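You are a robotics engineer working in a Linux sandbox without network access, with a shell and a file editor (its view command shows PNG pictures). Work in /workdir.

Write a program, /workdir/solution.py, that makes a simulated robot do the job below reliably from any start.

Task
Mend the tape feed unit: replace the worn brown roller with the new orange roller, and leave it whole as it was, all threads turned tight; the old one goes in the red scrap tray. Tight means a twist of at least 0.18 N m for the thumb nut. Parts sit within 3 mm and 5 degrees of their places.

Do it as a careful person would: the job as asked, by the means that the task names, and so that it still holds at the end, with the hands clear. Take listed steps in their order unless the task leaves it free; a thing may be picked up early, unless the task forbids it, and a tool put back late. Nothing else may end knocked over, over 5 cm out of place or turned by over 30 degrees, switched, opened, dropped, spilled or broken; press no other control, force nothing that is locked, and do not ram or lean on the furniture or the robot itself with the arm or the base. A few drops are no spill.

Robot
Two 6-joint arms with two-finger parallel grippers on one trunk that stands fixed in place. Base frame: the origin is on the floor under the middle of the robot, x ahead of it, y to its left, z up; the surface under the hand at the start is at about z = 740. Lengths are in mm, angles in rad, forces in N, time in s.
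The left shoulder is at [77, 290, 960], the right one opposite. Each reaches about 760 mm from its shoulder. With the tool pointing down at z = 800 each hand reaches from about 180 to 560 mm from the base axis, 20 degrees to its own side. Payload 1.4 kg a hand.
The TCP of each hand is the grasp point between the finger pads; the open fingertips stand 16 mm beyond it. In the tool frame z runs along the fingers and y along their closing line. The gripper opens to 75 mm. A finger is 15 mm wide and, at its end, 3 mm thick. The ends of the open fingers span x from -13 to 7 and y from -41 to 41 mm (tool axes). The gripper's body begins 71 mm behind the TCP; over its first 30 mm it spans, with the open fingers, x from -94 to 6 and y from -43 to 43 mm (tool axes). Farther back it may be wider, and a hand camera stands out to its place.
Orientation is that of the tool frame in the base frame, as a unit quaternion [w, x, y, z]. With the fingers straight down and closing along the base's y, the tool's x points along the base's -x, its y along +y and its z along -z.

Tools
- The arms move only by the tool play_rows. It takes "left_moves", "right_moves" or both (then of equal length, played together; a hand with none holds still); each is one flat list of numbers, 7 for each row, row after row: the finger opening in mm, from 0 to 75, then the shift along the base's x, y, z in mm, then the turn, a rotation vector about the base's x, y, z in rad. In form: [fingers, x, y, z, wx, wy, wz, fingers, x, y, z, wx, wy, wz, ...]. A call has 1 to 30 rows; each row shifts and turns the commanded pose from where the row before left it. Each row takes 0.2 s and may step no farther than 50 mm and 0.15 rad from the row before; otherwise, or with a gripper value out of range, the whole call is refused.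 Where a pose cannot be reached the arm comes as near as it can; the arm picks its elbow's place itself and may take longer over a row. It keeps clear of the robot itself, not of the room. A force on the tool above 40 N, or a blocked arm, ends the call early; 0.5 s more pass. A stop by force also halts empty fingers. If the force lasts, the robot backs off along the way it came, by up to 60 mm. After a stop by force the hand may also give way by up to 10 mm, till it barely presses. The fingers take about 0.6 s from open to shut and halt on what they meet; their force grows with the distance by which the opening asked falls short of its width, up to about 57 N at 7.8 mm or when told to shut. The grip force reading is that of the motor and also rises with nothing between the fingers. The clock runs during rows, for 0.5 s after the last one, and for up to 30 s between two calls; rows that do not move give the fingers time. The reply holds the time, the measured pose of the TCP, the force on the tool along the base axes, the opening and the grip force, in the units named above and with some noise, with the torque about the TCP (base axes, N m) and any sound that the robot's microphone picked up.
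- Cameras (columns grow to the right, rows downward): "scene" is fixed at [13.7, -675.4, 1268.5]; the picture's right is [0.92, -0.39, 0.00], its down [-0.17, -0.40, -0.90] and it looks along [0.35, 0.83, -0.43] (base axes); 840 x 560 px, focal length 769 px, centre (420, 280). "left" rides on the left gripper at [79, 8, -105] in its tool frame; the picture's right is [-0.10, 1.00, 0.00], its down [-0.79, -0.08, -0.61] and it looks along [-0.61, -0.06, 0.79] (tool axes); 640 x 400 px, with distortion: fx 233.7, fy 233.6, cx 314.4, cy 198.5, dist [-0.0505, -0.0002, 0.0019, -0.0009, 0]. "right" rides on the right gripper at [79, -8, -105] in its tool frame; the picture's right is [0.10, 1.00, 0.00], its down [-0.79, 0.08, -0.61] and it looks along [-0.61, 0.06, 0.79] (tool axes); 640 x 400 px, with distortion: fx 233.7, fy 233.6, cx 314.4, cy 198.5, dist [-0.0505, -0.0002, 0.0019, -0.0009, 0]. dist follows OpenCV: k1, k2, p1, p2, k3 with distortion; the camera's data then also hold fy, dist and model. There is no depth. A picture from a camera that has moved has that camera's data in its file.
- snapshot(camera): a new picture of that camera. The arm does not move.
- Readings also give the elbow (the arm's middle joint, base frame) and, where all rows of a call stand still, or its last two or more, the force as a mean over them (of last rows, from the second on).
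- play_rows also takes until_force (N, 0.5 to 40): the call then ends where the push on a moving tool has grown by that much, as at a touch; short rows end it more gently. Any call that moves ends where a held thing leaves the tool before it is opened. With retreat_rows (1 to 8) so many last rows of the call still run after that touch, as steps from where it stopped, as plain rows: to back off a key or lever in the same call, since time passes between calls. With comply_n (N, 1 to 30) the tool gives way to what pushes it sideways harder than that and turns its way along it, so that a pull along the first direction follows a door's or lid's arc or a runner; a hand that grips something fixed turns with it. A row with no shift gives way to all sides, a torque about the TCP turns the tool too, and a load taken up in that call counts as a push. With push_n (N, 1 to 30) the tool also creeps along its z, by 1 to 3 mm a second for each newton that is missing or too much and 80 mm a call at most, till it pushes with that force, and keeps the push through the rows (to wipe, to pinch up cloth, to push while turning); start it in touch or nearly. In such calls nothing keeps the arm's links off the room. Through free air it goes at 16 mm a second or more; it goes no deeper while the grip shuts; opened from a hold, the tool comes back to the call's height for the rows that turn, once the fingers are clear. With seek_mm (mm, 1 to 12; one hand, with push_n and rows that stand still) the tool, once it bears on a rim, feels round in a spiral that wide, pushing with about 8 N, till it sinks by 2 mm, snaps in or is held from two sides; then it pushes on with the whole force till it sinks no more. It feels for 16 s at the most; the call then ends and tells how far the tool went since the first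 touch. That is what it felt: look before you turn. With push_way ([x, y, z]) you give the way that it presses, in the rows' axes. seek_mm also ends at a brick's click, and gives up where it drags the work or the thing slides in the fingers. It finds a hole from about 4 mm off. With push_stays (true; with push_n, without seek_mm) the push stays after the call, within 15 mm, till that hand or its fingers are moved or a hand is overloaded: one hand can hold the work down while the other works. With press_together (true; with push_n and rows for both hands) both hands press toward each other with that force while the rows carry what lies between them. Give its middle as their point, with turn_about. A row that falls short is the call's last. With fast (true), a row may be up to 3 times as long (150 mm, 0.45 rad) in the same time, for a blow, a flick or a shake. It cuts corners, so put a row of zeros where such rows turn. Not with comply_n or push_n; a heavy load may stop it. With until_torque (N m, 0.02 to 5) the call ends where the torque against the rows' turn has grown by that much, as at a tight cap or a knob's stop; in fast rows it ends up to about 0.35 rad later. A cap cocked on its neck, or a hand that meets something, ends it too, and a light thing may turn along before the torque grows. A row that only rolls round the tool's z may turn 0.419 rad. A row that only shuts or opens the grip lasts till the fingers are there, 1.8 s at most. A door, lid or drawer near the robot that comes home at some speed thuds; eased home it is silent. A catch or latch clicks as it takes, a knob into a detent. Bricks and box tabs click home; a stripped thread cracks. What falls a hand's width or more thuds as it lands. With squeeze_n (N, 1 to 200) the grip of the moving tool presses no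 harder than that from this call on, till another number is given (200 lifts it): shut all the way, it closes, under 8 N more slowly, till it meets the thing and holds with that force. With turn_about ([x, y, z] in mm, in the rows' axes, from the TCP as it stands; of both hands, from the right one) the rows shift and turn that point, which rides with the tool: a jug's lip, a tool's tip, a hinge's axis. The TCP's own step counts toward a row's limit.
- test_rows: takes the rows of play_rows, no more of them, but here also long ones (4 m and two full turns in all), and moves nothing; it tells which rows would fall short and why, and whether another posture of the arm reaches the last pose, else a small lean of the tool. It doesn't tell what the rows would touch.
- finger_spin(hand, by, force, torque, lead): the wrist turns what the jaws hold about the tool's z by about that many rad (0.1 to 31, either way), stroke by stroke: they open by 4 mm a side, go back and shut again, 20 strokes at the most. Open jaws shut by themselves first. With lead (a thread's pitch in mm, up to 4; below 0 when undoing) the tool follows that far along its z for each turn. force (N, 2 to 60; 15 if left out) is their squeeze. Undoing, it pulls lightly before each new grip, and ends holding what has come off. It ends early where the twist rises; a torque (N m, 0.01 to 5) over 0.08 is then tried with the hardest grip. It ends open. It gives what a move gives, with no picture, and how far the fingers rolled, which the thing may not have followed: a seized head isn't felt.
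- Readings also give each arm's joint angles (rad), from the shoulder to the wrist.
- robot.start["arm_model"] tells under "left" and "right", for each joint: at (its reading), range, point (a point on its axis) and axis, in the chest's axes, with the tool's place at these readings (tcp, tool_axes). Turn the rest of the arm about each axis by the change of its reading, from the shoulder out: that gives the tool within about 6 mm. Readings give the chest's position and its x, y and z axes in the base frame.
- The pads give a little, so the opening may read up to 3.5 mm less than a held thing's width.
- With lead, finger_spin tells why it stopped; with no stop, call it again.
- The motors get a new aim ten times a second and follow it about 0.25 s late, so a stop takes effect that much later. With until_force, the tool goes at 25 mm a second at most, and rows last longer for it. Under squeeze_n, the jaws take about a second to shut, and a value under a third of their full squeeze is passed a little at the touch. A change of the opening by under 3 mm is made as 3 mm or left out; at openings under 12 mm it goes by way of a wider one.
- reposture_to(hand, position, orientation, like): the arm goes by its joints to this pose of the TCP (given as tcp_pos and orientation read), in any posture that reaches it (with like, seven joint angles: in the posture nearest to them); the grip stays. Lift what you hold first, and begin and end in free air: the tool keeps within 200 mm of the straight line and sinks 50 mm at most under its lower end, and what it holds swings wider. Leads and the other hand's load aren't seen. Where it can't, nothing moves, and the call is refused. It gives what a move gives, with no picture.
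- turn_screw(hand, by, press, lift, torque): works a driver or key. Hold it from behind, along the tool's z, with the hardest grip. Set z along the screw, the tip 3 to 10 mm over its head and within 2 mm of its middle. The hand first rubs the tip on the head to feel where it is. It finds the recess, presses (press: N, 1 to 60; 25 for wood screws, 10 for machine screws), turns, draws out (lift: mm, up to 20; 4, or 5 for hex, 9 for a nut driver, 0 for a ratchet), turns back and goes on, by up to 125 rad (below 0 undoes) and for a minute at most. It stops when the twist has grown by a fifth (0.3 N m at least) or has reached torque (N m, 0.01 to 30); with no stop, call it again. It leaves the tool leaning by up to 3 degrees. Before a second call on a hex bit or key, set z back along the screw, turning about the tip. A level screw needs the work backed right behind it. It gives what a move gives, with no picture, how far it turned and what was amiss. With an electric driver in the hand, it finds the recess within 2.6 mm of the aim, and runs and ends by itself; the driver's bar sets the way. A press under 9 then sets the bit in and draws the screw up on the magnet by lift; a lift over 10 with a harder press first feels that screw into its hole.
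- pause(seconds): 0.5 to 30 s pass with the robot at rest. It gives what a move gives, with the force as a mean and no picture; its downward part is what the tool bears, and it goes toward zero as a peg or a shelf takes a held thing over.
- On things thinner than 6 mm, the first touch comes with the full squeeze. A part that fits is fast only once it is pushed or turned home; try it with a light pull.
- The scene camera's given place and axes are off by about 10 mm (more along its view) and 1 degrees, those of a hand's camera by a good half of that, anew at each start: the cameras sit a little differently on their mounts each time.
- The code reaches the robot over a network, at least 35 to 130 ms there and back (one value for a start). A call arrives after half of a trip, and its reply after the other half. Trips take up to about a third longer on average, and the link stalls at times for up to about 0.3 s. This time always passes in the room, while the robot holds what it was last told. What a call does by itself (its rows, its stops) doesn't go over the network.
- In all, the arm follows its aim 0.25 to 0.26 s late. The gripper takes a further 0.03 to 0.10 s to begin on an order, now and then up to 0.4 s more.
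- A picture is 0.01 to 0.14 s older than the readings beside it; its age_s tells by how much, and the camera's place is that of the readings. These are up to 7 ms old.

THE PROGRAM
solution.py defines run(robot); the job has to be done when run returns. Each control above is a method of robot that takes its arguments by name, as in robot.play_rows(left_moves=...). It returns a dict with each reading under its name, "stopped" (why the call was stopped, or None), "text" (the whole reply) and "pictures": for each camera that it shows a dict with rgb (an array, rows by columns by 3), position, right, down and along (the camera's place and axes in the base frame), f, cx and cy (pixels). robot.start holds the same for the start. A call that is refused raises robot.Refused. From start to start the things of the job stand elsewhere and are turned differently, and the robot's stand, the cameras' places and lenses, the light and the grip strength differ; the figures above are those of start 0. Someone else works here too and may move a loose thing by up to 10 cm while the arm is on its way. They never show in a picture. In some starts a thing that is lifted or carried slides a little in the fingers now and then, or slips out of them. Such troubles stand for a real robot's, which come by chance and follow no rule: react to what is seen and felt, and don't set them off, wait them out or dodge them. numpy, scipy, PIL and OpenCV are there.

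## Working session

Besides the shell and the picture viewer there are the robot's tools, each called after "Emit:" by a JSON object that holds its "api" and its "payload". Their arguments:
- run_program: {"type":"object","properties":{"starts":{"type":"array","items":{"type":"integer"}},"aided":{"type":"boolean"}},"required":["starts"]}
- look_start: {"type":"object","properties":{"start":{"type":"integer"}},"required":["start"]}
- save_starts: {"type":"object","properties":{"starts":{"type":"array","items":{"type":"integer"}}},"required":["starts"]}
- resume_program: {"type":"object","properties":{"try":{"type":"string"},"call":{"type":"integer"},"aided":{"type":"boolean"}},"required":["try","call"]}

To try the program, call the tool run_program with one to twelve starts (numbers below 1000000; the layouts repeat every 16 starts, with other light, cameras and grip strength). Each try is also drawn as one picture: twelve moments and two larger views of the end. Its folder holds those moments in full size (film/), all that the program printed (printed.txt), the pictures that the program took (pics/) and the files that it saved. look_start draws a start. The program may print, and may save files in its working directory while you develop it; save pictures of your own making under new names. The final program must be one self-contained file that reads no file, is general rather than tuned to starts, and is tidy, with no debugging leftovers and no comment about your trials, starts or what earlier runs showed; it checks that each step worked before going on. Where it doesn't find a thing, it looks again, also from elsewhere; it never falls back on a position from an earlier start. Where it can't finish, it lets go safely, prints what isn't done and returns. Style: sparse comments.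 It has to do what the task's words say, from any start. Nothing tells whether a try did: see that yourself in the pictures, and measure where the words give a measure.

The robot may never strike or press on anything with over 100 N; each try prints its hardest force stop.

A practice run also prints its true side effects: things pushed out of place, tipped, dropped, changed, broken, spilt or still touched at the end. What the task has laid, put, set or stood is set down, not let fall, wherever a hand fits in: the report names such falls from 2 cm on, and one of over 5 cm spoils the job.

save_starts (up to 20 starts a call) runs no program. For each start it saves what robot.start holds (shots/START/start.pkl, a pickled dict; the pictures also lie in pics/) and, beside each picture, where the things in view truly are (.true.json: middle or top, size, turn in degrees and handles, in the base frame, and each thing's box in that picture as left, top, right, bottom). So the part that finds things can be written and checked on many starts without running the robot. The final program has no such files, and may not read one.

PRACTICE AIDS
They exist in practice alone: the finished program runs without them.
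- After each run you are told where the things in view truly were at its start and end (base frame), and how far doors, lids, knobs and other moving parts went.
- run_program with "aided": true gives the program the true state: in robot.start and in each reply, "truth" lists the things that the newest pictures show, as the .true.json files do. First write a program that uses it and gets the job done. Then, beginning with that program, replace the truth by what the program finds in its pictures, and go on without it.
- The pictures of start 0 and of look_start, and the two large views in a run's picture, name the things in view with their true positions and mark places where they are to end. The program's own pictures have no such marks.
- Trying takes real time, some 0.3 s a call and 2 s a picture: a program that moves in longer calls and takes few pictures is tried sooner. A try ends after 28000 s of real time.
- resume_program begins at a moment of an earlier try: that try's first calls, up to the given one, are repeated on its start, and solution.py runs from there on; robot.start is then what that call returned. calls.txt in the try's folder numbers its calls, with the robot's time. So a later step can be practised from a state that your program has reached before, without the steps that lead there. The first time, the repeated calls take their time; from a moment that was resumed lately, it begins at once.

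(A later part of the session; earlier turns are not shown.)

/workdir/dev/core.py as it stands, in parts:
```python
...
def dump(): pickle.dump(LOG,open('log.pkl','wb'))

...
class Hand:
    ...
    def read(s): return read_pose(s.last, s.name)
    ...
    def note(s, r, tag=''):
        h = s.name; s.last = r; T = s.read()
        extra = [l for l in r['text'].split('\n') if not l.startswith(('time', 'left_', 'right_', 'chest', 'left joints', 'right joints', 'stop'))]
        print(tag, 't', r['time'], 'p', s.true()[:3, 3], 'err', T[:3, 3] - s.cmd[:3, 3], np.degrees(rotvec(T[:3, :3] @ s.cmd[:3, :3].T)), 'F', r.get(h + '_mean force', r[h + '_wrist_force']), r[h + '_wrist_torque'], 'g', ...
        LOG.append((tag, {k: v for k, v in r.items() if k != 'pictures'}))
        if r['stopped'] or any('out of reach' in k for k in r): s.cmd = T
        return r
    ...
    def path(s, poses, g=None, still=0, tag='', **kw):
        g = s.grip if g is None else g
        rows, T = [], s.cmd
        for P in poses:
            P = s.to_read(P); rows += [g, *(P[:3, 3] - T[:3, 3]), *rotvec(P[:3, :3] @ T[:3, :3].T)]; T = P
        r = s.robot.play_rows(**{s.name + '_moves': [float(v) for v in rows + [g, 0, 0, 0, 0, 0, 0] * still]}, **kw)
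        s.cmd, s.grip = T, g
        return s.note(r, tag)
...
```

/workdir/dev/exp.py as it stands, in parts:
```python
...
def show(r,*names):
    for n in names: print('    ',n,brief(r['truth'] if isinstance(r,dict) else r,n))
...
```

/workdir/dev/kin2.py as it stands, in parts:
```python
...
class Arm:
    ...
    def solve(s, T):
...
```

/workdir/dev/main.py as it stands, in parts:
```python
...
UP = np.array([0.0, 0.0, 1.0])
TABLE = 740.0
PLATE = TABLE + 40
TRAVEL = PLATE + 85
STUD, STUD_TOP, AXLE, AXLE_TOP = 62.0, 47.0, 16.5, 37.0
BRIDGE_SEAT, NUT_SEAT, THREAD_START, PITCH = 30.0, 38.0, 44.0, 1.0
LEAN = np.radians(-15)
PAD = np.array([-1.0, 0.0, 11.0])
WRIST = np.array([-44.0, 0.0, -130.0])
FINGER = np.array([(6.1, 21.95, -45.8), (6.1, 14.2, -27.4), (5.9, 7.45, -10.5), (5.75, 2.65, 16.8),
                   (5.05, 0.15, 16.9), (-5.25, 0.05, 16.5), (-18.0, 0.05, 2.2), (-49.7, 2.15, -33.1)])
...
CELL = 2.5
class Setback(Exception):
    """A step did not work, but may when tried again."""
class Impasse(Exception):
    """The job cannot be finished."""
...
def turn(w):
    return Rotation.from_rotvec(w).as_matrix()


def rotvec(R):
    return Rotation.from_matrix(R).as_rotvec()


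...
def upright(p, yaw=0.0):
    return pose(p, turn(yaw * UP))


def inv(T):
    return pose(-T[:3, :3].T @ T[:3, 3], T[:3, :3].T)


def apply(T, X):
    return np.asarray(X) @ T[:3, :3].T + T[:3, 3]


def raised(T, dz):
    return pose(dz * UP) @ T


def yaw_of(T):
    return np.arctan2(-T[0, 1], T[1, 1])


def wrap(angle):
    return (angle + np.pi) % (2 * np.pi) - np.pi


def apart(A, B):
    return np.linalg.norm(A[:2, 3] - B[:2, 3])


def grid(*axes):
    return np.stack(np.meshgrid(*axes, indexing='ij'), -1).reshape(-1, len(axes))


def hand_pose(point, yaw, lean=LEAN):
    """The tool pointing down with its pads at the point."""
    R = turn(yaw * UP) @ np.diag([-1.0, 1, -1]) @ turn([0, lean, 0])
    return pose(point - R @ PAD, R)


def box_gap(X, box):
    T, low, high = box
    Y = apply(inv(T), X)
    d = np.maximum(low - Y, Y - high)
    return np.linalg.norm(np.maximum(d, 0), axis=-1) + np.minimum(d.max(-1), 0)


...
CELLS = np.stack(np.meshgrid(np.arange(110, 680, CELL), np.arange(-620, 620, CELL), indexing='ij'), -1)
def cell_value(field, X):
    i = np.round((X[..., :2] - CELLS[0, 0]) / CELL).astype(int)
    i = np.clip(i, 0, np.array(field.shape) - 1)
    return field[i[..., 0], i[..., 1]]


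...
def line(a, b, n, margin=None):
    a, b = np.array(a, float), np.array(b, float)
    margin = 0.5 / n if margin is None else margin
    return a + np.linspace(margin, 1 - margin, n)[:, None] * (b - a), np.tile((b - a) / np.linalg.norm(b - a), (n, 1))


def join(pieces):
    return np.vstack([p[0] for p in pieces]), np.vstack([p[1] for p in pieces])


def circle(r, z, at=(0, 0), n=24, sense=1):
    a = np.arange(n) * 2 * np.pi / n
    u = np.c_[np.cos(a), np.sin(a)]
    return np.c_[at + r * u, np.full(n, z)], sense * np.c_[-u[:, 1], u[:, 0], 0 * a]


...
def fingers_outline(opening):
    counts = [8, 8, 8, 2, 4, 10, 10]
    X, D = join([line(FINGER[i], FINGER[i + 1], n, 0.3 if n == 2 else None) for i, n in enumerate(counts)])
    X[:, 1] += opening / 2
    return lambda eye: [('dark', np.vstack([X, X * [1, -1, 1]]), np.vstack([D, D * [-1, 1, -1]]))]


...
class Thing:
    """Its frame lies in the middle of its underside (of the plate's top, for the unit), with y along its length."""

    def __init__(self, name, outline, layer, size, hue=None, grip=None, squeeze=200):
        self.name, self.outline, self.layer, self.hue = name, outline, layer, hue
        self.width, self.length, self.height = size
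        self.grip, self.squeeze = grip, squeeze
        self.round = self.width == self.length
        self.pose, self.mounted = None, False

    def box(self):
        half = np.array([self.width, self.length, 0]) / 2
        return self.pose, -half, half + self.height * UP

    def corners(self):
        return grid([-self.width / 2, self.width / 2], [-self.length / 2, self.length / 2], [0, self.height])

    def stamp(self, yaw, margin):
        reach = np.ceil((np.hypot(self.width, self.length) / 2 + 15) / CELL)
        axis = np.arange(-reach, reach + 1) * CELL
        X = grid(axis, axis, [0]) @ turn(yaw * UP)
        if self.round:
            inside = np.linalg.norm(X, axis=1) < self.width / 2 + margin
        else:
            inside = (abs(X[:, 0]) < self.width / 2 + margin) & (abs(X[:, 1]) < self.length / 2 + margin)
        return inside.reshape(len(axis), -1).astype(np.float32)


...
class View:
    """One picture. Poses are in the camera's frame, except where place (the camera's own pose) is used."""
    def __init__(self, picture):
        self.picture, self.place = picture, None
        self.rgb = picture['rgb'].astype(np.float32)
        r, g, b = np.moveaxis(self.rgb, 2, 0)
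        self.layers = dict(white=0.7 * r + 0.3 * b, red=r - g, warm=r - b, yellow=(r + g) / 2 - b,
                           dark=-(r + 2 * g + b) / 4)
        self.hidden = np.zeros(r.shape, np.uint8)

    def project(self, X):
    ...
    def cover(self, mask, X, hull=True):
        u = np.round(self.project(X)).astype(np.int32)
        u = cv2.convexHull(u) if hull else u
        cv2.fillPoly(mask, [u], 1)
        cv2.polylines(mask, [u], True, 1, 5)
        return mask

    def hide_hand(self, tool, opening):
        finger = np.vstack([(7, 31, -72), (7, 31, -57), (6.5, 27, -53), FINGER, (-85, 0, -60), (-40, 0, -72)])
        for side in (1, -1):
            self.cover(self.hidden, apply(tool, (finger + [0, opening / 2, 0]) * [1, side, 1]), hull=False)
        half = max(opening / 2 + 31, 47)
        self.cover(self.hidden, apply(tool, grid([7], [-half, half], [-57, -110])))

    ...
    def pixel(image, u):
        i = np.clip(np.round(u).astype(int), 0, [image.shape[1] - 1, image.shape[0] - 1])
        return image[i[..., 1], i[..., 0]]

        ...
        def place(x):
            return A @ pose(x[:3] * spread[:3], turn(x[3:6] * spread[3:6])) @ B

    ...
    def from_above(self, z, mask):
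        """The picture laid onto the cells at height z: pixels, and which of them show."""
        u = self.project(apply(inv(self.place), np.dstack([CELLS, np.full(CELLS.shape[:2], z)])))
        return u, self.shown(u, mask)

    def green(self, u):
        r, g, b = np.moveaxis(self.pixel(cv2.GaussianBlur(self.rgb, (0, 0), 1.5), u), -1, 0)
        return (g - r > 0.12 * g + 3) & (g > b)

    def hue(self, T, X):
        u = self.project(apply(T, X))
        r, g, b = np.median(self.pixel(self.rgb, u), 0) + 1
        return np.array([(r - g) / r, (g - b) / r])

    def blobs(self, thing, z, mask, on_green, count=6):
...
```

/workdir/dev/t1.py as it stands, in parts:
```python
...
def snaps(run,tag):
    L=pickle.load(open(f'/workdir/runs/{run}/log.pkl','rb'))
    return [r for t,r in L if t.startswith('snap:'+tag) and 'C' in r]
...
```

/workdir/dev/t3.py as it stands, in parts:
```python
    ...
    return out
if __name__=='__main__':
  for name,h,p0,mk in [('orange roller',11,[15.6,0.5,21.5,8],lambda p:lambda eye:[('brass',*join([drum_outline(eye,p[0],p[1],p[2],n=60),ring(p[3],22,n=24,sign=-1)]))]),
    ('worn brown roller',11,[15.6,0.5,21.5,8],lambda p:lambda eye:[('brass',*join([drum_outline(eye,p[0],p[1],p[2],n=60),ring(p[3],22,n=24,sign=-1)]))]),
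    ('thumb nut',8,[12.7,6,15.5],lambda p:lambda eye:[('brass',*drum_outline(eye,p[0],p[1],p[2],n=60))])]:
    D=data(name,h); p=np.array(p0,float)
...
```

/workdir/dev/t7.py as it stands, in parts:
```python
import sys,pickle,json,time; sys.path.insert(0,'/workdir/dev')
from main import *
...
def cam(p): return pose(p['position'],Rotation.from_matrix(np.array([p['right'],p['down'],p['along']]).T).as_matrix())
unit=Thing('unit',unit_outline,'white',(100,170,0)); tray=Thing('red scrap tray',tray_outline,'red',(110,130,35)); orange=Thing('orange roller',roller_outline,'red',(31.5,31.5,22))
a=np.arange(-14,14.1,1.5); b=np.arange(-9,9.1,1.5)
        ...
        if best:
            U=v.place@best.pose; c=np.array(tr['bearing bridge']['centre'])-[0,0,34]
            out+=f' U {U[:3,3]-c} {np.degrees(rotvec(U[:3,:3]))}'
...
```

View /workdir/view/a.png

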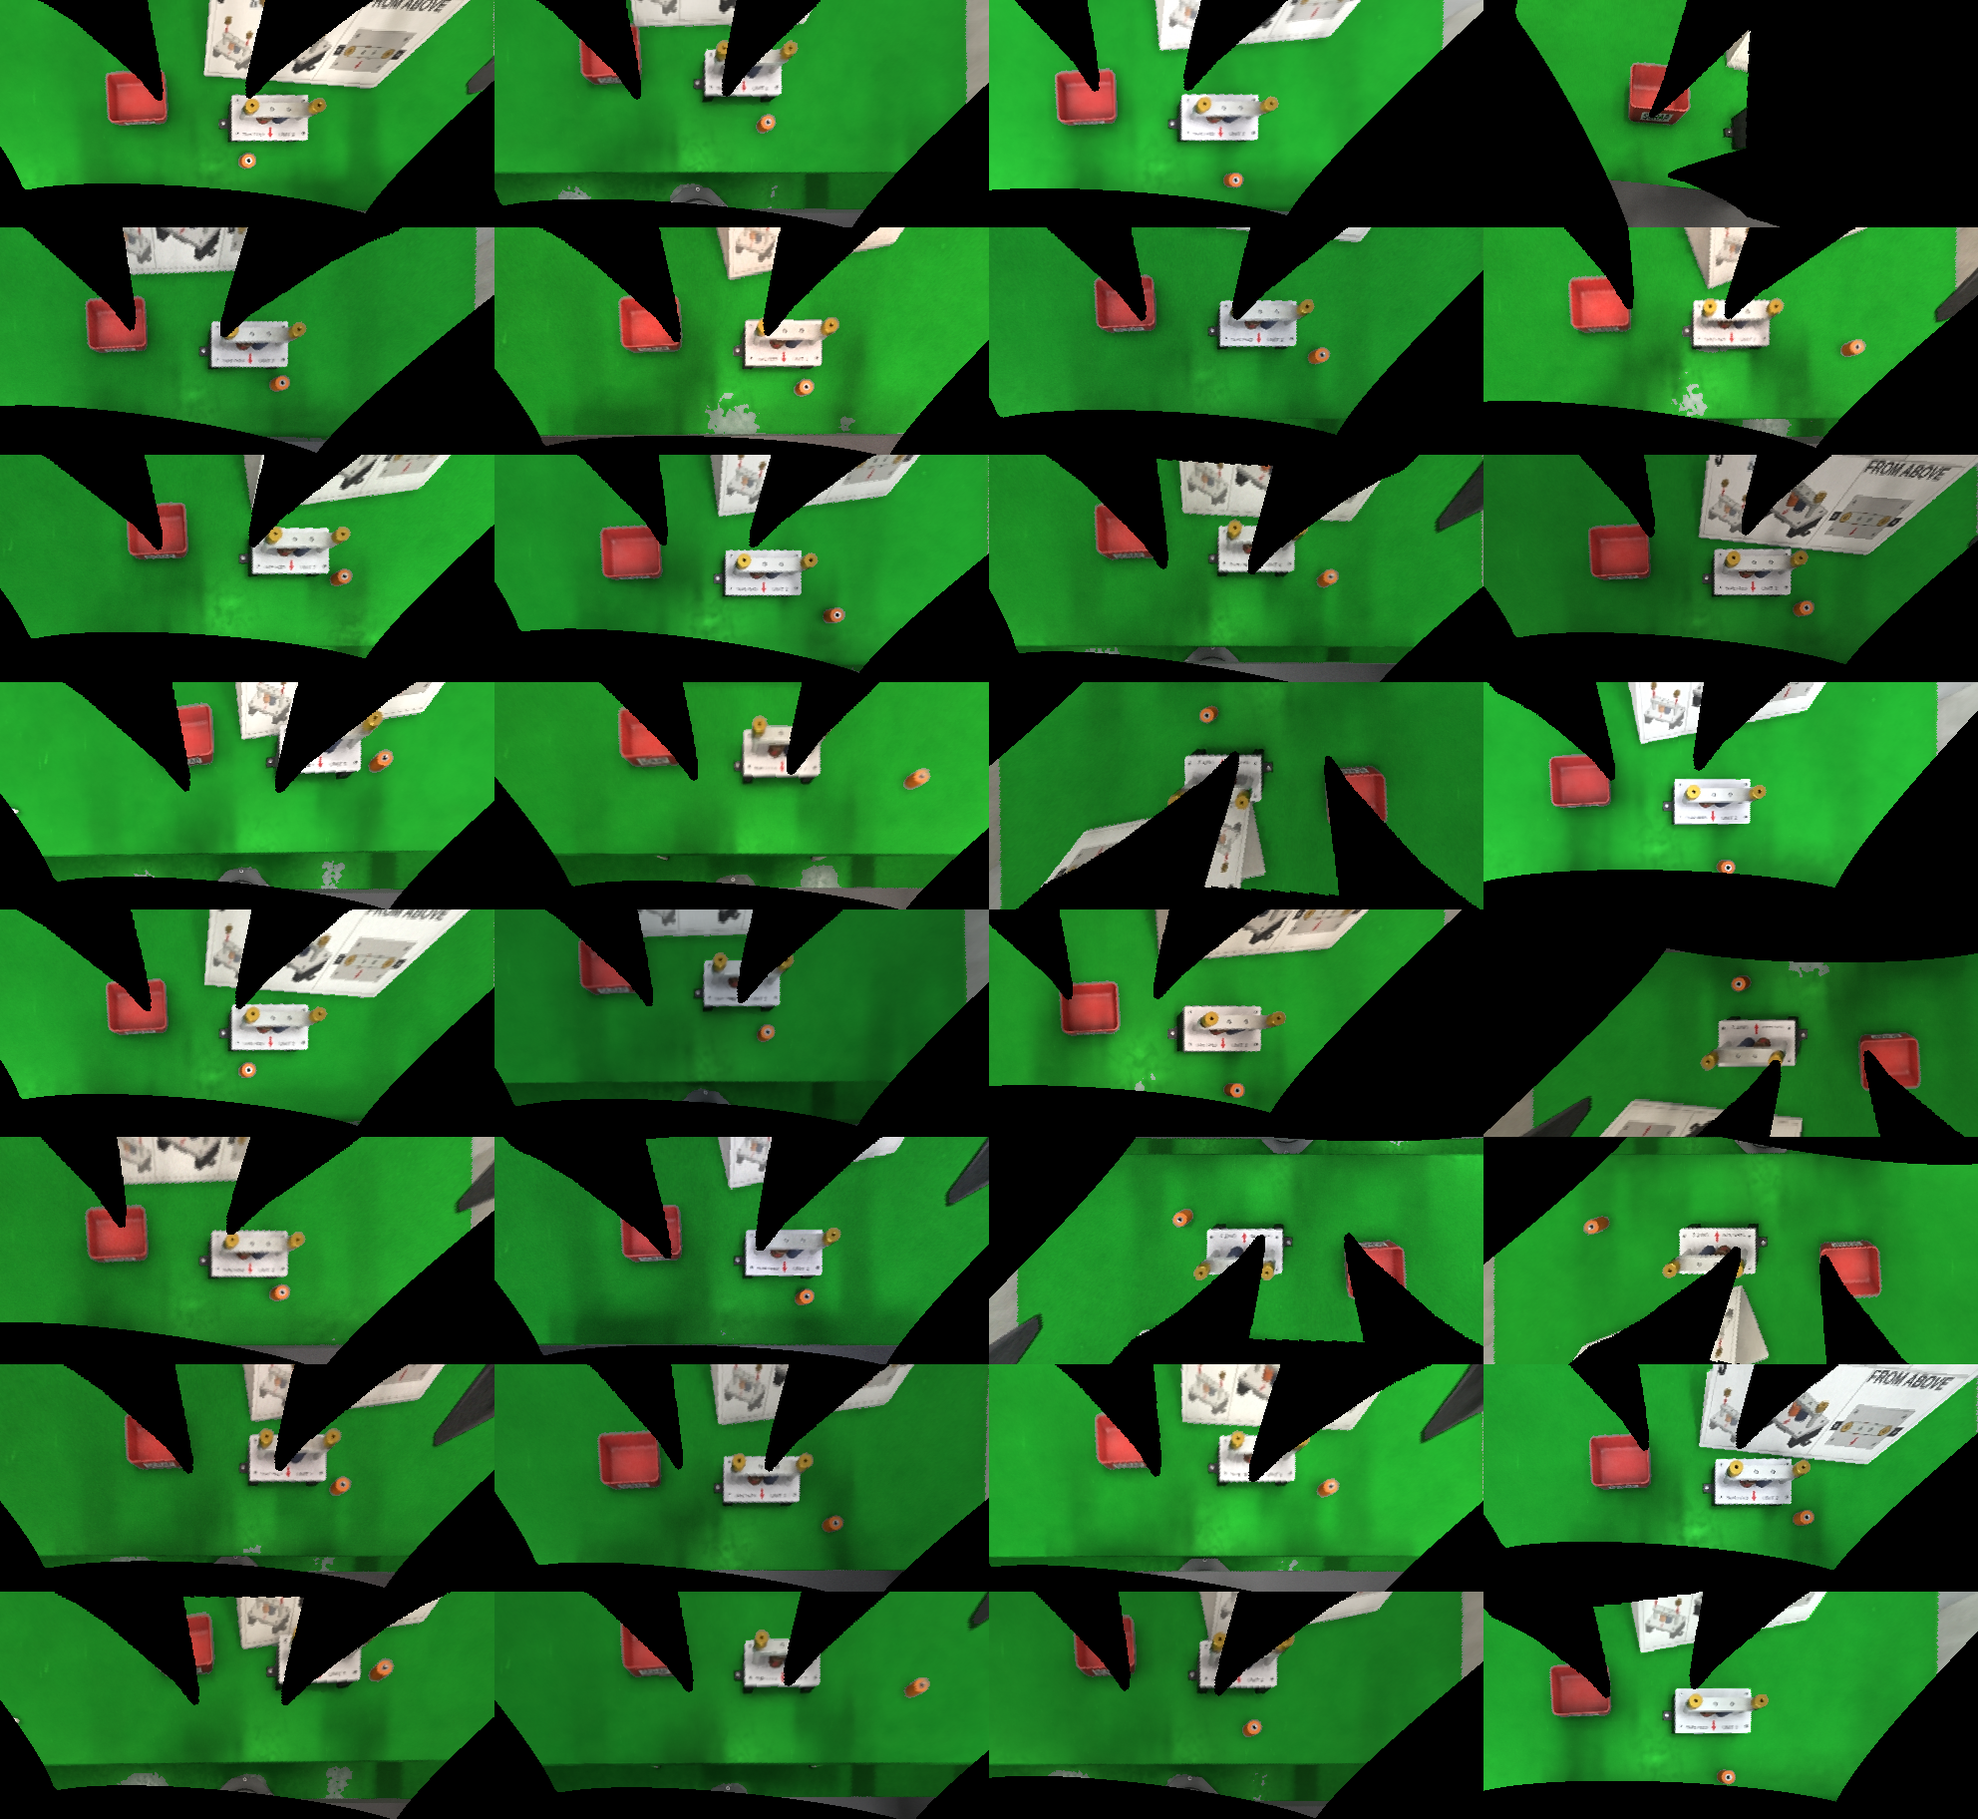

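```bash
cd /workdir/dev; python3 - <<'E'
s=open('main.py').read()
s=s.replace('''    def hue(self, T, X):
        u = self.project(apply(T, X))
        r, g, b = np.median(self.pixel(self.rgb, u), 0) + 1
        return np.array([(r - g) / r, (g - b) / r])
''','''    def tint(self, T, X):
        """Redness and yellowness at those of the points that show."""
        u = self.project(apply(T, X))
        u = u[self.shown(u, self.hidden)]
        if len(u) < len(X) / 3:
            return np.full(2, np.nan)
        r, g, b = np.median(self.pixel(self.rgb, u), 0)
        return np.array([r - g, g - b]) / np.clip(r, 30, 190)
''')
s=s.replace('''size, hue=None, grip=None, squeeze=200):
        self.name, self.outline, self.layer, self.hue = name, outline, layer, hue
''','''size, tints=None, grip=None, squeeze=200):
        self.name, self.outline, self.layer, self.tints = name, outline, layer, tints
''')
s=s.replace('''        self.pose, self.mounted = None, False

''','''        self.pose, self.seat, self.entry, self.mounted = None, None, None, False

''')
s=s.replace('''    def stamp(self, yaw, margin):''','''    def has_tint(self, view, T):
        low, high = self.tints
        tint = view.tint(T, circle(0.38 * self.width, self.height if self.grip else 5)[0])
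        return np.all((tint > low) & (tint < high))

    def stamp(self, yaw, margin):''')
s+='''

# The robot

class Arm:
    """Kinematics, to tell beforehand which poses can be reached."""

    def __init__(self, start, name):
        model, chest = start['arm_model'][name], np.array(start['chest position'])
        live = np.ptp(model['range'], axis=1) > 0
        self.at, self.range, self.axis = (np.array(model[key])[live] for key in ('at', 'range', 'axis'))
        self.point = np.array(model['point'])[live] + chest
        self.tool = pose(model['tcp'] + chest, Rotation.from_matrix(np.transpose(model['tool_axes'])).as_matrix())

    def forward(self, q):
        R, t, axes, points = np.tile(np.eye(3), (len(q), 1, 1)), np.zeros((len(q), 3)), [], []
        for i, (axis, point) in enumerate(zip(self.axis, self.point)):
            axes.append(R @ axis)
            points.append(R @ point + t)
            R = R @ turn(np.outer(q[:, i] - self.at[i], axis))
            t = points[-1] - R @ point
        return R @ self.tool[:3, 3] + t, R @ self.tool[:3, :3], np.stack(axes, 1), np.stack(points, 1)

    def margin(self, T):
        """How far the joints stay from their limits at each pose; below 0 it is out of reach."""
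        d, d0 = T[:, :2, 3] - self.point[0, :2], self.point[3, :2] - self.point[0, :2]
        q = np.tile([0, 0.5, 1.8, 0.9, 1.57, 0], (len(T), 1))
        q[:, 0] = self.at[0] + self.axis[0, 2] * (np.arctan2(d[:, 1], d[:, 0]) - np.arctan2(d0[1], d0[0]))
        _, R, axes, _ = self.forward(q)
        q[:, 5] = (rotvec(T[:, :3, :3] @ R.swapaxes(1, 2)) * axes[:, 5]).sum(1)
        for _ in range(9):
            p, R, axes, points = self.forward(q)
            error = np.c_[(T[:, :3, 3] - p) / 300, rotvec(T[:, :3, :3] @ R.swapaxes(1, 2))]
            J = np.concatenate([np.cross(axes, p[:, None] - points) / 300, axes], 2)
            step = np.linalg.solve(J @ J.swapaxes(1, 2) + 1e-4 * np.eye(6), J @ error[..., None])
            q = q + np.clip(step[..., 0], -0.5, 0.5)
        margin = np.minimum(q - self.range[:, 0], self.range[:, 1] - q).min(1)
        return np.where(np.linalg.norm(error, axis=1) < 2e-3, margin, -1)


def camera_pose(picture):
    axes = np.array([picture['right'], picture['down'], picture['along']]).T
    return pose(picture['position'], Rotation.from_matrix(axes).as_matrix())


def hand_points(opening):
    """Points on the fingers, the body and the camera, in the tool's frame."""
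    edge = np.vstack([line(a, b, 5, 0)[0] for a, b in zip(FINGER[:-1], FINGER[1:])])
    outer = np.c_[edge[:, 0], np.interp(edge[:, 2], FINGER[:4, 2], FINGER[:4, 1]), edge[:, 2]]
    finger = np.vstack([edge, outer, grid([6, -25, -55], [31], [-55, -72])]) + [0, opening / 2, 0]
    body = grid([-94, -75, -55], [-43, -20, 0, 20, 43], [-50, -100])
    camera = grid([40, 70, 100], [-28, 0, 28], [-85, -120])
    return np.vstack([finger, finger * [1, -1, 1], body, camera])


class Hand:
    """All poses given and taken are true ones; shift and tilt lead from the arm's readings to those."""

    def __init__(self, robot, name):
        self.robot, self.name, self.side = robot, name, 1 if name == 'left' else -1
        self.arm = Arm(robot.start, name)
        self.shift, self.tilt = np.zeros(3), np.eye(3)
        self.note(robot.start)
        self.aim, self.opening = self.reading, float(np.clip(self.width, 0, 75))
        self.mount = inv(camera_pose(robot.start['pictures'][name])) @ self.reading
        self.tool = None
        self.part, self.grasp, self.holding = None, None, False
        self.rest_pose = hand_pose(np.array([300, 380 * self.side, 970]), 0, 0)

    def note(self, reply):
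        w, x, y, z = reply[self.name + '_orientation']
        self.reading = pose(reply[self.name + '_tcp_pos'], Rotation.from_quat([x, y, z, w]).as_matrix())
        self.width = reply[self.name + '_grip_width']
        self.torque = reply[self.name + '_wrist_torque'][2]

    def to_true(self, T):
        R = self.tilt @ T[:3, :3]
        return pose(apply(T, WRIST) + self.shift - R @ WRIST, R)

    def to_reading(self, T):
        R = self.tilt.T @ T[:3, :3]
        return pose(apply(T, WRIST) - self.shift - R @ WRIST, R)

    def pose(self):
        return self.to_true(self.reading)

    def correct(self, T):
        self.shift, self.tilt = apply(T, WRIST) - apply(self.reading, WRIST), T[:3, :3] @ self.reading[:3, :3].T

    def margin(self, poses):
        return self.arm.margin(np.array([self.to_reading(T) for T in poses]))

    def unwound(self, yaw):
        middle = -self.side * np.pi / 4
        return middle + wrap(yaw - middle)

    def calibrate(self, picture):
        """Finds the tool in the camera's frame from the outline of the open fingers."""
        across = np.arange(-14, 14.1, 1.5)
        fit = View(picture).fit(fingers_outline(self.width), np.eye(4), self.mount, [4, 4, 9, 0.007, 0.007, 0.007],
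                                grid(across, across, np.arange(-24, 31, 3)), swell=0.3)
        if fit.match > 0.85:
            self.tool = fit.pose

    def picture(self):
        picture = self.robot.snapshot(camera=self.name)['pictures'][self.name]
        self.reading = camera_pose(picture) @ self.mount
        return picture

    def play(self, steps, **options):
        """Plays (opening, pose) rows, where a pose of None stands still. Tells whether the call was stopped."""
        for first in range(0, len(steps), 30):
            rows, aim = [], self.aim
            for opening, T in steps[first:first + 30]:
                T = aim if T is None else self.to_reading(T)
                rows += [opening, *(T[:3, 3] - aim[:3, 3]), *rotvec(T[:3, :3] @ aim[:3, :3].T)]
                aim = T
            reply = self.robot.play_rows(**{self.name + '_moves': [round(float(v), 5) for v in rows]}, **options)
            self.note(reply)
            fell_short = any('out of reach' in key for key in reply)
            self.aim, self.opening = self.reading if reply['stopped'] or fell_short else aim, opening
            if self.holding and (self.width < self.part.width - 7 or 'left the tool' in (reply['stopped'] or '')):
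                self.holding, self.part.pose, self.part.lost = False, self.load_pose(), True
                raise Setback(f'the {self.part.name} slipped out of the fingers')
            if reply['stopped']:
                return True
        return False

    def way(self, goals, step, turn_step=0.135):
        A, poses = self.to_true(self.aim), []
        for B in goals:
            spin = (self.unwound(yaw_of(B)) - self.unwound(yaw_of(A))) * UP
            d, w = B[:3, 3] - A[:3, 3], rotvec(turn(-spin) @ B[:3, :3] @ A[:3, :3].T)
            n = int(np.ceil(max(np.linalg.norm(d) / step, (abs(spin[2]) + np.linalg.norm(w)) / turn_step, 1e-9)))
            poses += [pose(A[:3, 3] + d * t, turn(spin * t) @ turn(w * t) @ A[:3, :3]) for t in np.arange(1, n + 1) / n]
            A = B
        return poses

    def move(self, *goals, step=35, opening=None):
        """A move through free air. The aim is drawn toward the reading, so that errors after stops die away."""
        opening = self.opening if opening is None else opening
        if self.play([(opening, T) for T in self.way(goals, step)]):
            raise Setback(f'the {self.name} hand met something')
        if np.linalg.norm(self.pose()[:3, 3] - goals[-1][:3, 3]) > 25:
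            raise Setback(f'the {self.name} hand fell short')
        lag = self.reading[:3, 3] - self.aim[:3, 3], rotvec(self.reading[:3, :3] @ self.aim[:3, :3].T)
        self.aim = pose(self.aim[:3, 3] + 0.3 * lag[0], turn(0.3 * lag[1]) @ self.aim[:3, :3])

    def travel(self, goal, opening=None):
        here = self.pose()
        if apart(here, goal) < 15 and abs(wrap(yaw_of(goal) - yaw_of(here))) < 0.3:
            return self.move(goal, opening=opening)
        if aloft(here)[2, 3] > here[2, 3] + 5:
            self.move(aloft(here))
        self.move(aloft(goal), goal, opening=opening)

    def feel(self, dz, force, step=2.5):
        """Goes straight up or down till something resists. Tells whether it did."""
        poses = self.way([raised(self.to_true(self.aim), dz)], step)
        return self.play([(self.opening, T) for T in poses], until_force=force)

    def rest(self):
        if apart(self.pose(), self.rest_pose) > 40:
            self.travel(self.rest_pose)

    def prepare(self, part):
        self.part, self.grasp = part, part.grasp

    def load_pose(self):
        return self.pose() @ self.grasp

    def pose_for(self, T, yaw):
        return tool_pose(self.part, self.grasp, T, yaw)

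    def shut(self, before=(), squeeze=None):
        squeeze = self.part.squeeze if squeeze is None else squeeze
        if self.play([*before, (0, None)], squeeze_n=squeeze, fast=bool(before)) or abs(self.width - self.part.width) > 4:
            self.release()
            raise Setback(f'the fingers missed the {self.part.name}')

    def release(self):
        if self.holding:
            self.holding, self.part.pose = False, level(self.load_pose())
        self.play([(self.part.opening, None)])

    def arc(self, T, start, end, rise=0.0):
        """Rows that turn the hand about the part at T."""
        n = int(np.ceil(abs(end - start) / 0.42))
        return [self.pose_for(raised(T, rise * t), start + (end - start) * t) for t in np.arange(1, n + 1) / n]


# The job

class Job:
    def __init__(self, robot):
        self.hands = [Hand(robot, 'left'), Hand(robot, 'right')]
        self.table = np.zeros(CELLS.shape[:2], bool)
        self.unit = Thing('tape feed unit', unit_outline, 'white', (100, 170, 0))
        self.tray = Thing('scrap tray', tray_outline, 'red', (110, 130, 35), [(0.3, -0.15), (1.5, 0.17)])
        self.new = Thing('orange roller', roller_outline, 'red', (31, 31, 22), [(0.37, 0.17), (1.2, 0.7)], 11, 30)
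        self.worn = Thing('worn roller', roller_outline, 'red', (31, 31, 22), [(0.1, 0.08), (0.42, 0.45)], 11, 30)
        self.bridge = Thing('bridge', bridge_outline, 'white', (26, 150, 8), [(-0.3, -0.25), (0.2, 0.2)], 6, 40)
        self.nuts = [Thing('thumb nut', nut_outline, 'yellow', (25, 25, 16), [(-0.3, 0.2), (0.37, 1.3)], 12.5, 40)
                     for _ in range(2)]
        self.parts = [self.new, self.worn, self.bridge, *self.nuts]

    def other(self, hand):
        return self.hands[hand is self.hands[0]]

    # Seeing

    def look(self, hand):
        """Takes a picture, and sets the hand's pose and the place of its load right by it."""
        view = View(hand.picture())
        view.hide_hand(hand.tool, hand.width)
        if hand.holding:
            self.check_load(hand, view)
            view.cover(view.hidden, apply(hand.tool @ hand.grasp, hand.part.corners()))
        view.sighted = self.unit.pose is not None and apart(hand.pose(), self.unit.pose) < 175 and self.sight(hand, view)
        view.place = hand.pose() @ inv(hand.tool)
        return view

    def sight(self, hand, view):
        A, B, across = hand.tool, inv(hand.pose()) @ self.unit.pose, np.arange(-24, 24.1, 2)
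        fit = view.fit(unit_outline, A, B, [4, 4, 4, 0.015, 0.015, 0.015], reaches=(8, 5, 3, 2, 2), swell=0.3)
        if fit.match < 0.88:
            again = view.fit(unit_outline, A, B, [10, 10, 10, 0.06, 0.06, 0.06], grid(across, across, [-10, 0, 10]),
                             (10, 10, 8, 5, 3, 2, 2), swell=0.3)
            fit = max(fit, again, key=lambda f: f.match)
        if fit.match < 0.8 or fit.seen < 0.35:
            return False
        hand.correct(self.unit.pose @ inv(fit.pose) @ hand.tool)
        return True

    def check_load(self, hand, view):
        A, B = hand.tool @ pose(hand.grasp[:3, 3]), pose(R=hand.grasp[:3, :3])
        spread = [4, 0.5, 4, 0.01, 0.05, 0.01]
        fit = view.fit(hand.part.outline, A, B, spread)
        if fit.match < 0.85:
            again = view.fit(hand.part.outline, A, B, spread, grid(np.arange(-15, 15.1), [0], [-6, -3, 0, 3, 6, 9]))
            fit = max(fit, again, key=lambda f: f.match)
        view.load_seen = fit.match > 0.75 and fit.seen > 0.3
        if view.load_seen:
            hand.grasp = inv(hand.tool) @ fit.pose

    def look_at_unit(self, hand):
        view = self.look(hand)
        if not view.sighted:
            raise Setback('the unit does not show clearly')
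        return view

    def spot_unit(self, hand, view):
        near, arrow = np.arange(-9, 9.1, 1.5), line((-26, 0, 0), (-41, 0, 0), 7)[0]
        half_turn = upright((0, 0, 0), np.pi)
        for guess in view.blobs(self.unit, PLATE, view.hidden, 0.25, 3):
            T, spread = inv(view.place) @ guess, [15, 15, 20, 0.06, 0.06, 0.08]
            T = view.fit(unit_outline, T, np.eye(4), spread, grid(near, near, [0]), (8, 8, 5, 3)).pose
            for side in (T, T @ half_turn):
                if not view.tint(side, arrow)[0] > 0.25:
                    continue
                fit = view.fit(unit_outline, side, np.eye(4), spread)
                if fit.match > 0.85 and fit.seen > 0.5:
                    if self.unit.pose is None:
                        self.lay_out(view.place @ fit.pose)
                    hand.correct(self.unit.pose @ inv(fit.pose) @ hand.tool)
                    view.place = hand.pose() @ inv(hand.tool)
                    return True
        return False

    def lay_out(self, T):
        yaw = yaw_of(T) if abs(yaw_of(T)) > 0.12 else 0.0  # a smaller turn is within the error of the readings
        self.unit.pose = upright((*T[:2, 3], PLATE), yaw)
        self.seat(self.bridge, 0, BRIDGE_SEAT, STUD_TOP)
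        self.seat(self.worn, AXLE, 0, AXLE_TOP)
        for nut, y in zip(self.nuts, (-STUD, STUD)):
            self.seat(nut, y, NUT_SEAT, STUD_TOP)

    def seat(self, part, y, z, entry):
        part.pose = part.seat = self.unit.pose @ pose((0, y, z))
        part.entry, part.mounted = entry - z, True

    def unit_boxes(self):
        U = self.unit.pose
        return [(U, (-50, -85, -40), (50, 85, 0)), (U, (-12, -107, -40), (12, 107, -33)), (U, (-16, -75, 0), (16, 75, 55))]

    def spot(self, view, thing):
        """Looks for a loose thing: where it was, and then all over the picture."""
        mask, near = view.hidden.copy(), np.arange(-9, 9.1, 1.5)
        for T, low, high in self.unit_boxes()[::2]:
            view.cover(mask, apply(inv(view.place) @ T, grid(*zip(low, high))))

        def guesses():
            if thing.pose is not None and not thing.lost:
                yield thing.pose
            z = 0.6 * thing.height
            blobs = [raised(T, -z) for T in view.blobs(thing, TABLE + z, mask, 0.3)]
            yield from blobs if thing.pose is None else sorted(blobs, key=lambda T: apart(T, thing.pose))

        for guess in guesses():
            fit = view.fit(thing.outline, inv(view.place) @ guess, np.eye(4), [10, 10, 6, 0.03, 0.03, 0.1],
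                           grid(near, near, [0]), mask=mask)
            if fit.match > 0.78 and fit.seen > 0.5 and thing.has_tint(view, fit.pose):
                thing.pose, thing.lost = level(view.place @ fit.pose), False
                return True
        return False

    def lift_on_pin(self, view, part):
        """How far the part sits above its seat, or None if it isn't on its pin."""
        fit = view.fit(part.outline, inv(view.place) @ part.seat, np.eye(4), [0.7, 0.7, 8, 0.01, 0.01, 0.01],
                       grid([0], [0], np.arange(-2, part.entry + 1, 0.5)))
        if fit.match > 0.6 and fit.seen > 0.35 and part.has_tint(view, fit.pose):
            return (inv(part.seat) @ view.place @ fit.pose)[2, 3]
        return None

    def viewpoints(self, hand, around=None):
        poses = []
        if around is not None:
            x = min(around[0, 3], self.unit.pose[0, 3] + 20)
            for dx, dy, yaw in [(0, 0, 0), (0, 0, 1.3), (0, 0, -1.3), (-60, 130, 0), (-60, -130, 0)]:
                poses.append(hand_pose(np.array([max(x + dx, 240), around[1, 3] + dy, TABLE + 180]), yaw))
        for x, y, yaw in [(310, 130, 0), (300, 380, 0), (240, 200, 0), (400, 150, -1.2), (420, 380, 0), (330, 0, -0.8)]:
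            poses.append(hand_pose(np.array([x, y * hand.side, 970]), yaw * hand.side, 0 if x < 320 else LEAN))
        return [T for T, margin in zip(poses, hand.margin(poses)) if margin > 0.05]

    def find(self, hand, thing, view=None):
        """Finds the thing, looking from more places if need be."""
        if self.spot(self.look(hand) if view is None else view, thing):
            return
        for seeker in [hand] if hand.holding else [hand, self.other(hand)]:
            self.other(seeker).rest()
            for T in self.viewpoints(seeker, thing.pose):
                seeker.travel(T)
                if self.spot(self.look(seeker), thing):
                    return
        raise Impasse(f'the {thing.name} is nowhere to be seen')

    def map_table(self, view):
        u, shown = view.from_above(TABLE, view.hidden)
        self.table |= shown & view.green(u) & (np.linalg.norm(CELLS - view.place[:2, 3], axis=2) < 450)
        points = np.dstack([CELLS, np.full(self.table.shape, TABLE + 1)])
        disc = cv2.getStructuringElement(cv2.MORPH_ELLIPSE, (21, 21))
        known = self.table | (box_gap(points, self.unit_boxes()[0]) < 25)
        if self.tray.pose is not None:
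            known |= box_gap(points, self.tray.box()) < 25
        known = cv2.morphologyEx(known.astype(np.uint8), cv2.MORPH_CLOSE, disc)
        self.room = CELL * (distance_transform_edt(known) - distance_transform_edt(1 - known))

    def survey(self):
        for hand in self.hands[::-1]:
            for T in self.viewpoints(hand):
                hand.travel(T, 75 if hand.tool is None else 0)
                if hand.tool is None:
                    hand.calibrate(hand.picture())
                    hand.play([(0, None)])
                if hand.tool is not None and self.spot_unit(hand, view := self.look(hand)):
                    break
            else:
                raise Setback(f'the {hand.name} camera does not find the unit')
            self.take_stock(view)
            hand.rest()
            self.take_stock(self.look(hand))
        for thing in (self.tray, self.new):
            if thing.pose is None:
                self.find(self.hands[0], thing)

    def take_stock(self, view):
        for thing in (self.tray, self.new):
            self.spot(view, thing)
        self.map_table(view)

    # Planning

    def obstacles(self, but=()):
        things = [t for t in (self.tray, *self.parts) if t.pose is not None and not t.mounted and t not in but]
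        trunk = np.eye(4), (-300, -600, 0), (150, 600, 865)
        return [trunk, *self.unit_boxes(), *(thing.box() for thing in things)]

    def best_grip(self, hand, part, T, but=()):
        """The best yaw of the hand for the part at T, after its merit; None if there is none."""
        on_unit = T is part.seat
        free = part.round and not on_unit
        yaws = hand.unwound(np.arange(24) * np.pi / 12 if free else yaw_of(T) + np.array([-1, 1]) * np.pi / 2)
        poses = [tool_pose(part, part.grasp, T, yaw) for yaw in yaws]
        margin = np.minimum(hand.margin(poses), hand.margin([aloft(P) for P in poses]))
        merit = 40 * np.minimum(margin, 0.35)
        if hand.holding:
            merit -= (2 if part.round else 30) * abs(yaws - hand.unwound(yaw_of(hand.pose())))
        fair = margin > 0.07
        if not on_unit:
            X = np.array([apply(P, hand_points(part.opening)) for P in poses])
            gap = np.min([box_gap(X, box).min(1) for box in self.obstacles([part, *but])], 0)
            merit += np.minimum(gap, 25) - 25 + 0.25 * np.minimum(cell_value(self.room, X).min(1), 0)
            fair &= gap > (10 if hand.holding else 2)
        return max(zip(merit[fair], yaws[fair]), default=None)

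    def free_place(self, hand, also=None):
        """The nearest bare place on the table from which the load can be picked again."""
        part, here = hand.part, hand.load_pose()
        yaw = yaw_of(self.unit.pose if not part.round else here)
        places = [upright((x, y, TABLE), yaw) for x, y in self.unit.pose[:2, 3] + grid(*[np.arange(-300, 301, 15)] * 2)]
        places = [T for T in places if -170 < T[0, 3] - self.unit.pose[0, 3] < 30]
        spine = line((0, -part.length / 2, 0), (0, part.length / 2, 0), 9, part.width / part.length / 2)[0]
        loose = [p for p in self.parts if p is not part and p.pose is not None and not p.mounted]
        for T in sorted(places, key=lambda T: apart(T, here) + 0.5 * apart(T, self.unit.pose)):
            X = apply(T, spine + 5 * UP)
            if (cell_value(self.room, X).min() > 35 and min(box_gap(X, box).min() for box in self.obstacles([part])) > 45
                    and all(box_gap(X, p.box()).min() > 60 for p in loose)):
                grips = [self.best_grip(h, part, T) for h in (hand, also) if h]
                if all(grips) and min(grips)[0] > -5:
                    yield T

    def swing(self, hand, nut):
        """The widest run of yaws through which the hand can turn the nut."""
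        yaws = -hand.side * np.pi / 4 + np.radians(np.arange(-175, 176, 5))
        poses = [tool_pose(nut, nut.grasp, nut.seat, yaw) for yaw in yaws]
        fair = np.minimum(hand.margin(poses), hand.margin([aloft(T) for T in poses])) > 0.08
        ends = np.flatnonzero(np.diff(np.r_[0, fair, 0])).reshape(-1, 2)
        return max(((yaws[a], yaws[b - 1]) for a, b in ends), key=np.ptp, default=(0, 0))

    def nut_hand(self, nut):
        hand = max(self.hands, key=lambda h: np.ptp(self.swing(h, nut)) - 0.002 * apart(h.rest_pose, nut.seat))
        if np.ptp(self.swing(hand, nut)) < 1:
            raise Impasse('no hand can turn the thumb nut')
        return hand

    def best_hand(self, part, goal=None, but=()):
        """The hand that reaches the goal; if both do, one that reaches the part as well."""
        def merit(hand):
            grips = [self.best_grip(hand, part, T, but) for T in (part.pose if goal is None else goal, part.pose)]
            return [grip is not None for grip in grips], sum(grip[0] for grip in grips if grip) + 0.01 * apart(hand.pose(), hand.rest_pose)

        hand = max(self.hands, key=merit)
        if not merit(hand)[0][0]:
            raise Impasse(f'no hand gets at the place of the {part.name}')
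        return hand

    # Picking and placing

    def reach_in(self, hand, T, yaw):
        """Brings the open fingers round a part that sits on the unit."""
        goal = hand.pose_for(T, yaw)
        hand.travel(aloft(goal), hand.part.opening)
        self.look_at_unit(hand)
        hand.move(raised(goal, 20))
        view = self.look_at_unit(hand)
        hand.move(raised(goal, 14), goal, step=8)
        return view

    def grip_for(self, hand, part, T, but=()):
        grip = self.best_grip(hand, part, T, but)
        if grip is None:
            raise Setback(f'the {hand.name} hand has no room for the {part.name}')
        return grip[1]

    def pick(self, hand, part):
        self.other(hand).rest()
        hand.prepare(part)
        if part.mounted:
            self.reach_in(hand, part.seat, self.grip_for(hand, part, part.seat))
        else:
            for _ in range(4):
                yaw = self.grip_for(hand, part, part.pose)
                self.other(hand).rest()
                hand.travel(aloft(hand.pose_for(part.pose, yaw)), part.opening)
                self.find(hand, part)
                goal = hand.pose_for(part.pose, yaw)
                if apart(goal, hand.pose()) < 15 and abs(wrap(yaw_of(goal) - yaw_of(hand.pose()))) < 0.2:
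                    break
            else:
                raise Setback(f'the {part.name} is not where it seemed')
            hand.move(aloft(goal), raised(goal, 28))
            if not self.spot(self.look(hand), part) or apart(goal, hand.pose_for(part.pose, yaw)) > 12:
                raise Setback(f'the {part.name} has moved')
            goal = hand.pose_for(part.pose, yaw)
            hand.move(raised(goal, 22), goal, step=10)
        hand.shut()
        hand.holding = True
        if part.mounted and hand.feel(part.entry + 6, 25, 5):
            raise Setback(f'the {part.name} sticks')
        part.mounted = False
        hand.move(aloft(hand.pose()), step=20)

    def fetch(self, hand, part):
        """Gets the part into this hand, by way of the table if only the other one reaches it."""
        if not self.best_grip(hand, part, part.pose):
            self.pick(self.other(hand), part)
            self.park(self.other(hand), hand)
        self.pick(hand, part)

    def set_down(self, hand, T, yaw):
        hand.move(aloft(hand.pose_for(T, yaw)), hand.pose_for(raised(T, 14), yaw), step=25)
        for force in (6, 10):
            touched = hand.feel(T[2, 3] - 14 - hand.load_pose()[2, 3], force)
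            if touched and hand.load_pose()[2, 3] < T[2, 3] + 8:
                break
        else:
            raise Setback(f'the {hand.part.name} found no footing')
        hand.release()
        hand.move(aloft(hand.pose()))

    def park(self, hand, also=None):
        part = hand.part
        for T in self.free_place(hand, also):
            yaw = self.grip_for(hand, part, T)
            hand.travel(aloft(hand.pose_for(T, yaw)))
            view = self.look(hand)
            if self.is_bare(view, part, T):
                self.set_down(hand, T, yaw)
                return self.find(hand, part)
        raise Impasse(f'there is no room to put the {part.name} down')

    def is_bare(self, view, part, T):
        u, shown = view.from_above(TABLE, view.hidden)
        half = np.array([part.width, part.length, 0]) / 2
        gap = box_gap(np.dstack([CELLS, np.full(shown.shape, TABLE)]), (T, -half, half + UP))
        shown &= gap < 15
        taken = shown & (view.pixel(view.layers['warm'], u) > 25)
        if taken.sum() * CELL ** 2 < 120:
            return True
        self.room = np.minimum(self.room, CELL * distance_transform_edt(~taken))
        return False

    def line_up(self, hand, T, yaw):
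        """Brings the load to T, each time from above, so that the arm's lag is the same and drops out."""
        for _ in range(6):
            hand.move(hand.pose_for(raised(T, 6), yaw), hand.pose_for(T, yaw), step=4)
            self.look_at_unit(hand)
            hand.aim = hand.reading
            error = inv(hand.pose_for(T, yaw) @ hand.grasp) @ hand.load_pose()
            if np.linalg.norm(error[:2, 3]) < 0.6 and (hand.part.round or abs(yaw_of(error)) < 0.007):
                return

    def offers(self, hand, yaw):
        """Holds the load over its pins again and again, a little nearer or farther along the camera's view."""
        part = hand.part
        toward = -np.array([np.cos(yaw), np.sin(yaw), 0])
        for offset in (0, 1.5, -1.5, 0, 3, -3):
            if not part.round:
                hand.travel(aloft(hand.pose_for(part.seat @ pose((-85, 0, 0)), yaw)))
                if not self.look(hand).load_seen:
                    raise Setback(f'the {part.name} does not show in the fingers')
            hand.travel(aloft(hand.pose_for(part.seat, yaw)))
            self.look_at_unit(hand)
            if np.linalg.norm(rotvec(hand.pose_for(part.seat, yaw)[:3, :3] @ hand_pose(UP, yaw)[:3, :3].T)) > 0.25:
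                break
            self.line_up(hand, pose(offset * toward) @ raised(part.seat, part.entry + 4), yaw)
            yield
            hand.move(aloft(hand.pose()), step=15)
        raise Setback(f'the {part.name} does not go on')

    def load_lift(self, hand):
        self.look(hand)
        return (inv(hand.part.seat) @ hand.load_pose())[2, 3]

    # The steps

    def take_off(self, part):
        if part.mounted and part in self.nuts:
            self.park(self.unscrew(part))
        elif part.mounted:
            hand = self.best_hand(part)
            self.pick(hand, part)
            self.park(hand)

    def unscrew(self, nut):
        hand = self.nut_hand(nut)
        self.other(hand).rest()
        hand.prepare(nut)
        low, high = self.swing(hand, nut)
        lift = self.lift_on_pin(self.reach_in(hand, nut.seat, low), nut) or 0.0
        back = []
        for _ in range(int(10 * 2 * np.pi / (high - low))):
            T = raised(nut.seat, np.clip(lift, 0, THREAD_START - NUT_SEAT))
            hand.shut(back + [(nut.opening, hand.pose_for(T, low))], 200)
            before = hand.pose()[2, 3]
            hand.play([(0, P) for P in hand.arc(T, low, high, 7)], fast=True)
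            if hand.pose()[2, 3] - before > 4.8 and not hand.feel(12, 10):
                hand.holding, nut.mounted = True, False
                hand.move(aloft(hand.pose()), step=20)
                return hand
            lift += PITCH * (high - low) / (2 * np.pi)
            back = [(nut.opening, P) for P in [None, *hand.arc(raised(T, 4), high, low, -3.5)]]
        hand.release()
        raise Setback('the thumb nut does not come off')

    def tell_rollers_apart(self):
        hand = self.best_hand(self.worn)
        self.other(hand).rest()
        hand.prepare(self.worn)
        hand.travel(aloft(hand.pose_for(self.worn.seat, self.grip_for(hand, self.worn, self.worn.seat))), self.worn.opening)
        view = self.look_at_unit(hand)
        tints = {y: view.tint(inv(view.place) @ self.unit.pose, circle(12, 25, (0, y))[0]).sum() for y in (-AXLE, AXLE)}
        if not np.ptp(list(tints.values())) > 0.25:
            raise Setback('the rollers cannot be told apart')
        self.seat(self.worn, max(tints, key=tints.get), 0, AXLE_TOP)
        self.new.seat, self.new.entry = self.worn.seat, self.worn.entry

    def scrap(self):
        worn, tray = self.worn, self.tray
        hand = self.best_hand(worn, raised(tray.pose, 4), [tray])
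        self.fetch(hand, worn)
        for _ in range(4):
            T = raised(tray.pose, 4)
            yaw = self.grip_for(hand, worn, T, [tray])
            hand.travel(aloft(hand.pose_for(T, yaw)))
            self.find(hand, tray)
            if apart(tray.pose, hand.load_pose()) < 25:
                break
        else:
            raise Setback('the tray is not where it seemed')
        self.set_down(hand, raised(tray.pose, 4), yaw)
        if not self.worn_in_tray(self.look(hand)):
            worn.lost = True
            raise Setback('the worn roller does not show in the tray')

    def worn_in_tray(self, view):
        X = apply(inv(view.place) @ self.tray.pose, grid(np.arange(-44, 45, 2), np.arange(-54, 55, 2), [18]))
        u = view.project(X)
        r, g, b = view.pixel(view.rgb, u[view.shown(u, view.hidden)]).T
        return 4 * ((r > g) & (g - b > 0.13 * r + 3)).sum() > 250

    def put_on(self, part):
        hand = self.best_hand(part, part.seat)
        self.fetch(hand, part)
        for _ in self.offers(hand, self.grip_for(hand, part, part.seat)):
            lift = part.entry + 4
            for force in (8, 16):
                hand.feel(-lift - 7, force)
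                lift = self.load_lift(hand)
                if lift < 3 or lift > part.entry - 4:
                    break
            if lift < 3:
                break
        hand.release()
        part.pose, part.mounted = part.seat, True
        hand.move(raised(hand.pose(), 25), step=12)
        hand.move(aloft(hand.pose()))

    def screw_on(self, nut):
        hand = self.nut_hand(nut)
        low, high = self.swing(hand, nut)
        if not nut.mounted:
            self.fetch(hand, nut)
            for _ in self.offers(hand, high):
                hand.feel(-13, 6)
                T = pose((0, 0, (inv(nut.seat) @ hand.load_pose())[2, 3] - 3)) @ nut.seat
                hand.play([(0, P) for P in hand.arc(T, high, low, -1)], fast=True)
                if hand.feel(10, 8):
                    break
            hand.release()
            nut.pose, nut.mounted = nut.seat, True
            hand.move(raised(hand.pose(), 25))
        self.other(hand).rest()
        hand.prepare(nut)
        self.run_down(hand, nut, low, high)
        self.tighten(hand, nut, high)
        hand.move(aloft(hand.pose()))

    def nut_lift(self, view, nut):
        lift = self.lift_on_pin(view, nut)
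        if lift is None:
            nut.lost, nut.mounted = True, False
            raise Setback('the thumb nut is not on its stud')
        return max(lift, 0.0)

    def run_down(self, hand, nut, low, high):
        lift = self.nut_lift(self.reach_in(hand, raised(nut.seat, THREAD_START - NUT_SEAT), high), nut)
        back = []
        for _ in range(int(10 * 2 * np.pi / (high - low))):
            T = raised(nut.seat, lift)
            hand.shut(back + [(nut.opening, hand.pose_for(T, high))])
            stopped = hand.play([(0, P) for P in hand.arc(T, high, low, -0.5)], fast=True, until_torque=0.2)
            lift = max(lift - PITCH * (high - low) / (2 * np.pi), 0)
            back = [(nut.opening, P) for P in [None, *hand.arc(T, hand.unwound(yaw_of(hand.pose())), high)]]
            if stopped or lift == 0:
                hand.play(back, fast=True)
                lift, back = self.nut_lift(self.look_at_unit(hand), nut), []
                if stopped and lift < 1.5:
                    return
        hand.release()
        raise Setback('the thumb nut does not run down')

    def tighten(self, hand, nut, high):
        """Turns till the pads slip on the nut, which keeps the thread from harm, and measures that twist."""
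        for squeeze in (40, 200):
            hand.move(hand.pose_for(nut.seat, high), hand.pose_for(nut.seat, high - 0.3))
            friction = hand.torque
            hand.shut(squeeze=squeeze)
            twists = []
            for yaw in high - 0.3 - 0.17 * np.arange(1, 9):
                hand.play([(0, T) for T in hand.way([hand.pose_for(nut.seat, yaw)], 5, 0.06)])
                twists.append(hand.torque - friction)
            hand.release()
            if max(twists) > 0.23:
                return
        raise Setback('the thumb nut does not get tight')

    def recover(self):
        for hand in self.hands:
            if not hand.holding and hand.part is not None:
                hand.release()
            hand.move(aloft(hand.pose()), step=15)
            if hand.holding:
                self.park(hand)
            if hand.part is not None and hand.part.lost:
                self.find(hand, hand.part)

    def attempt(self, step):
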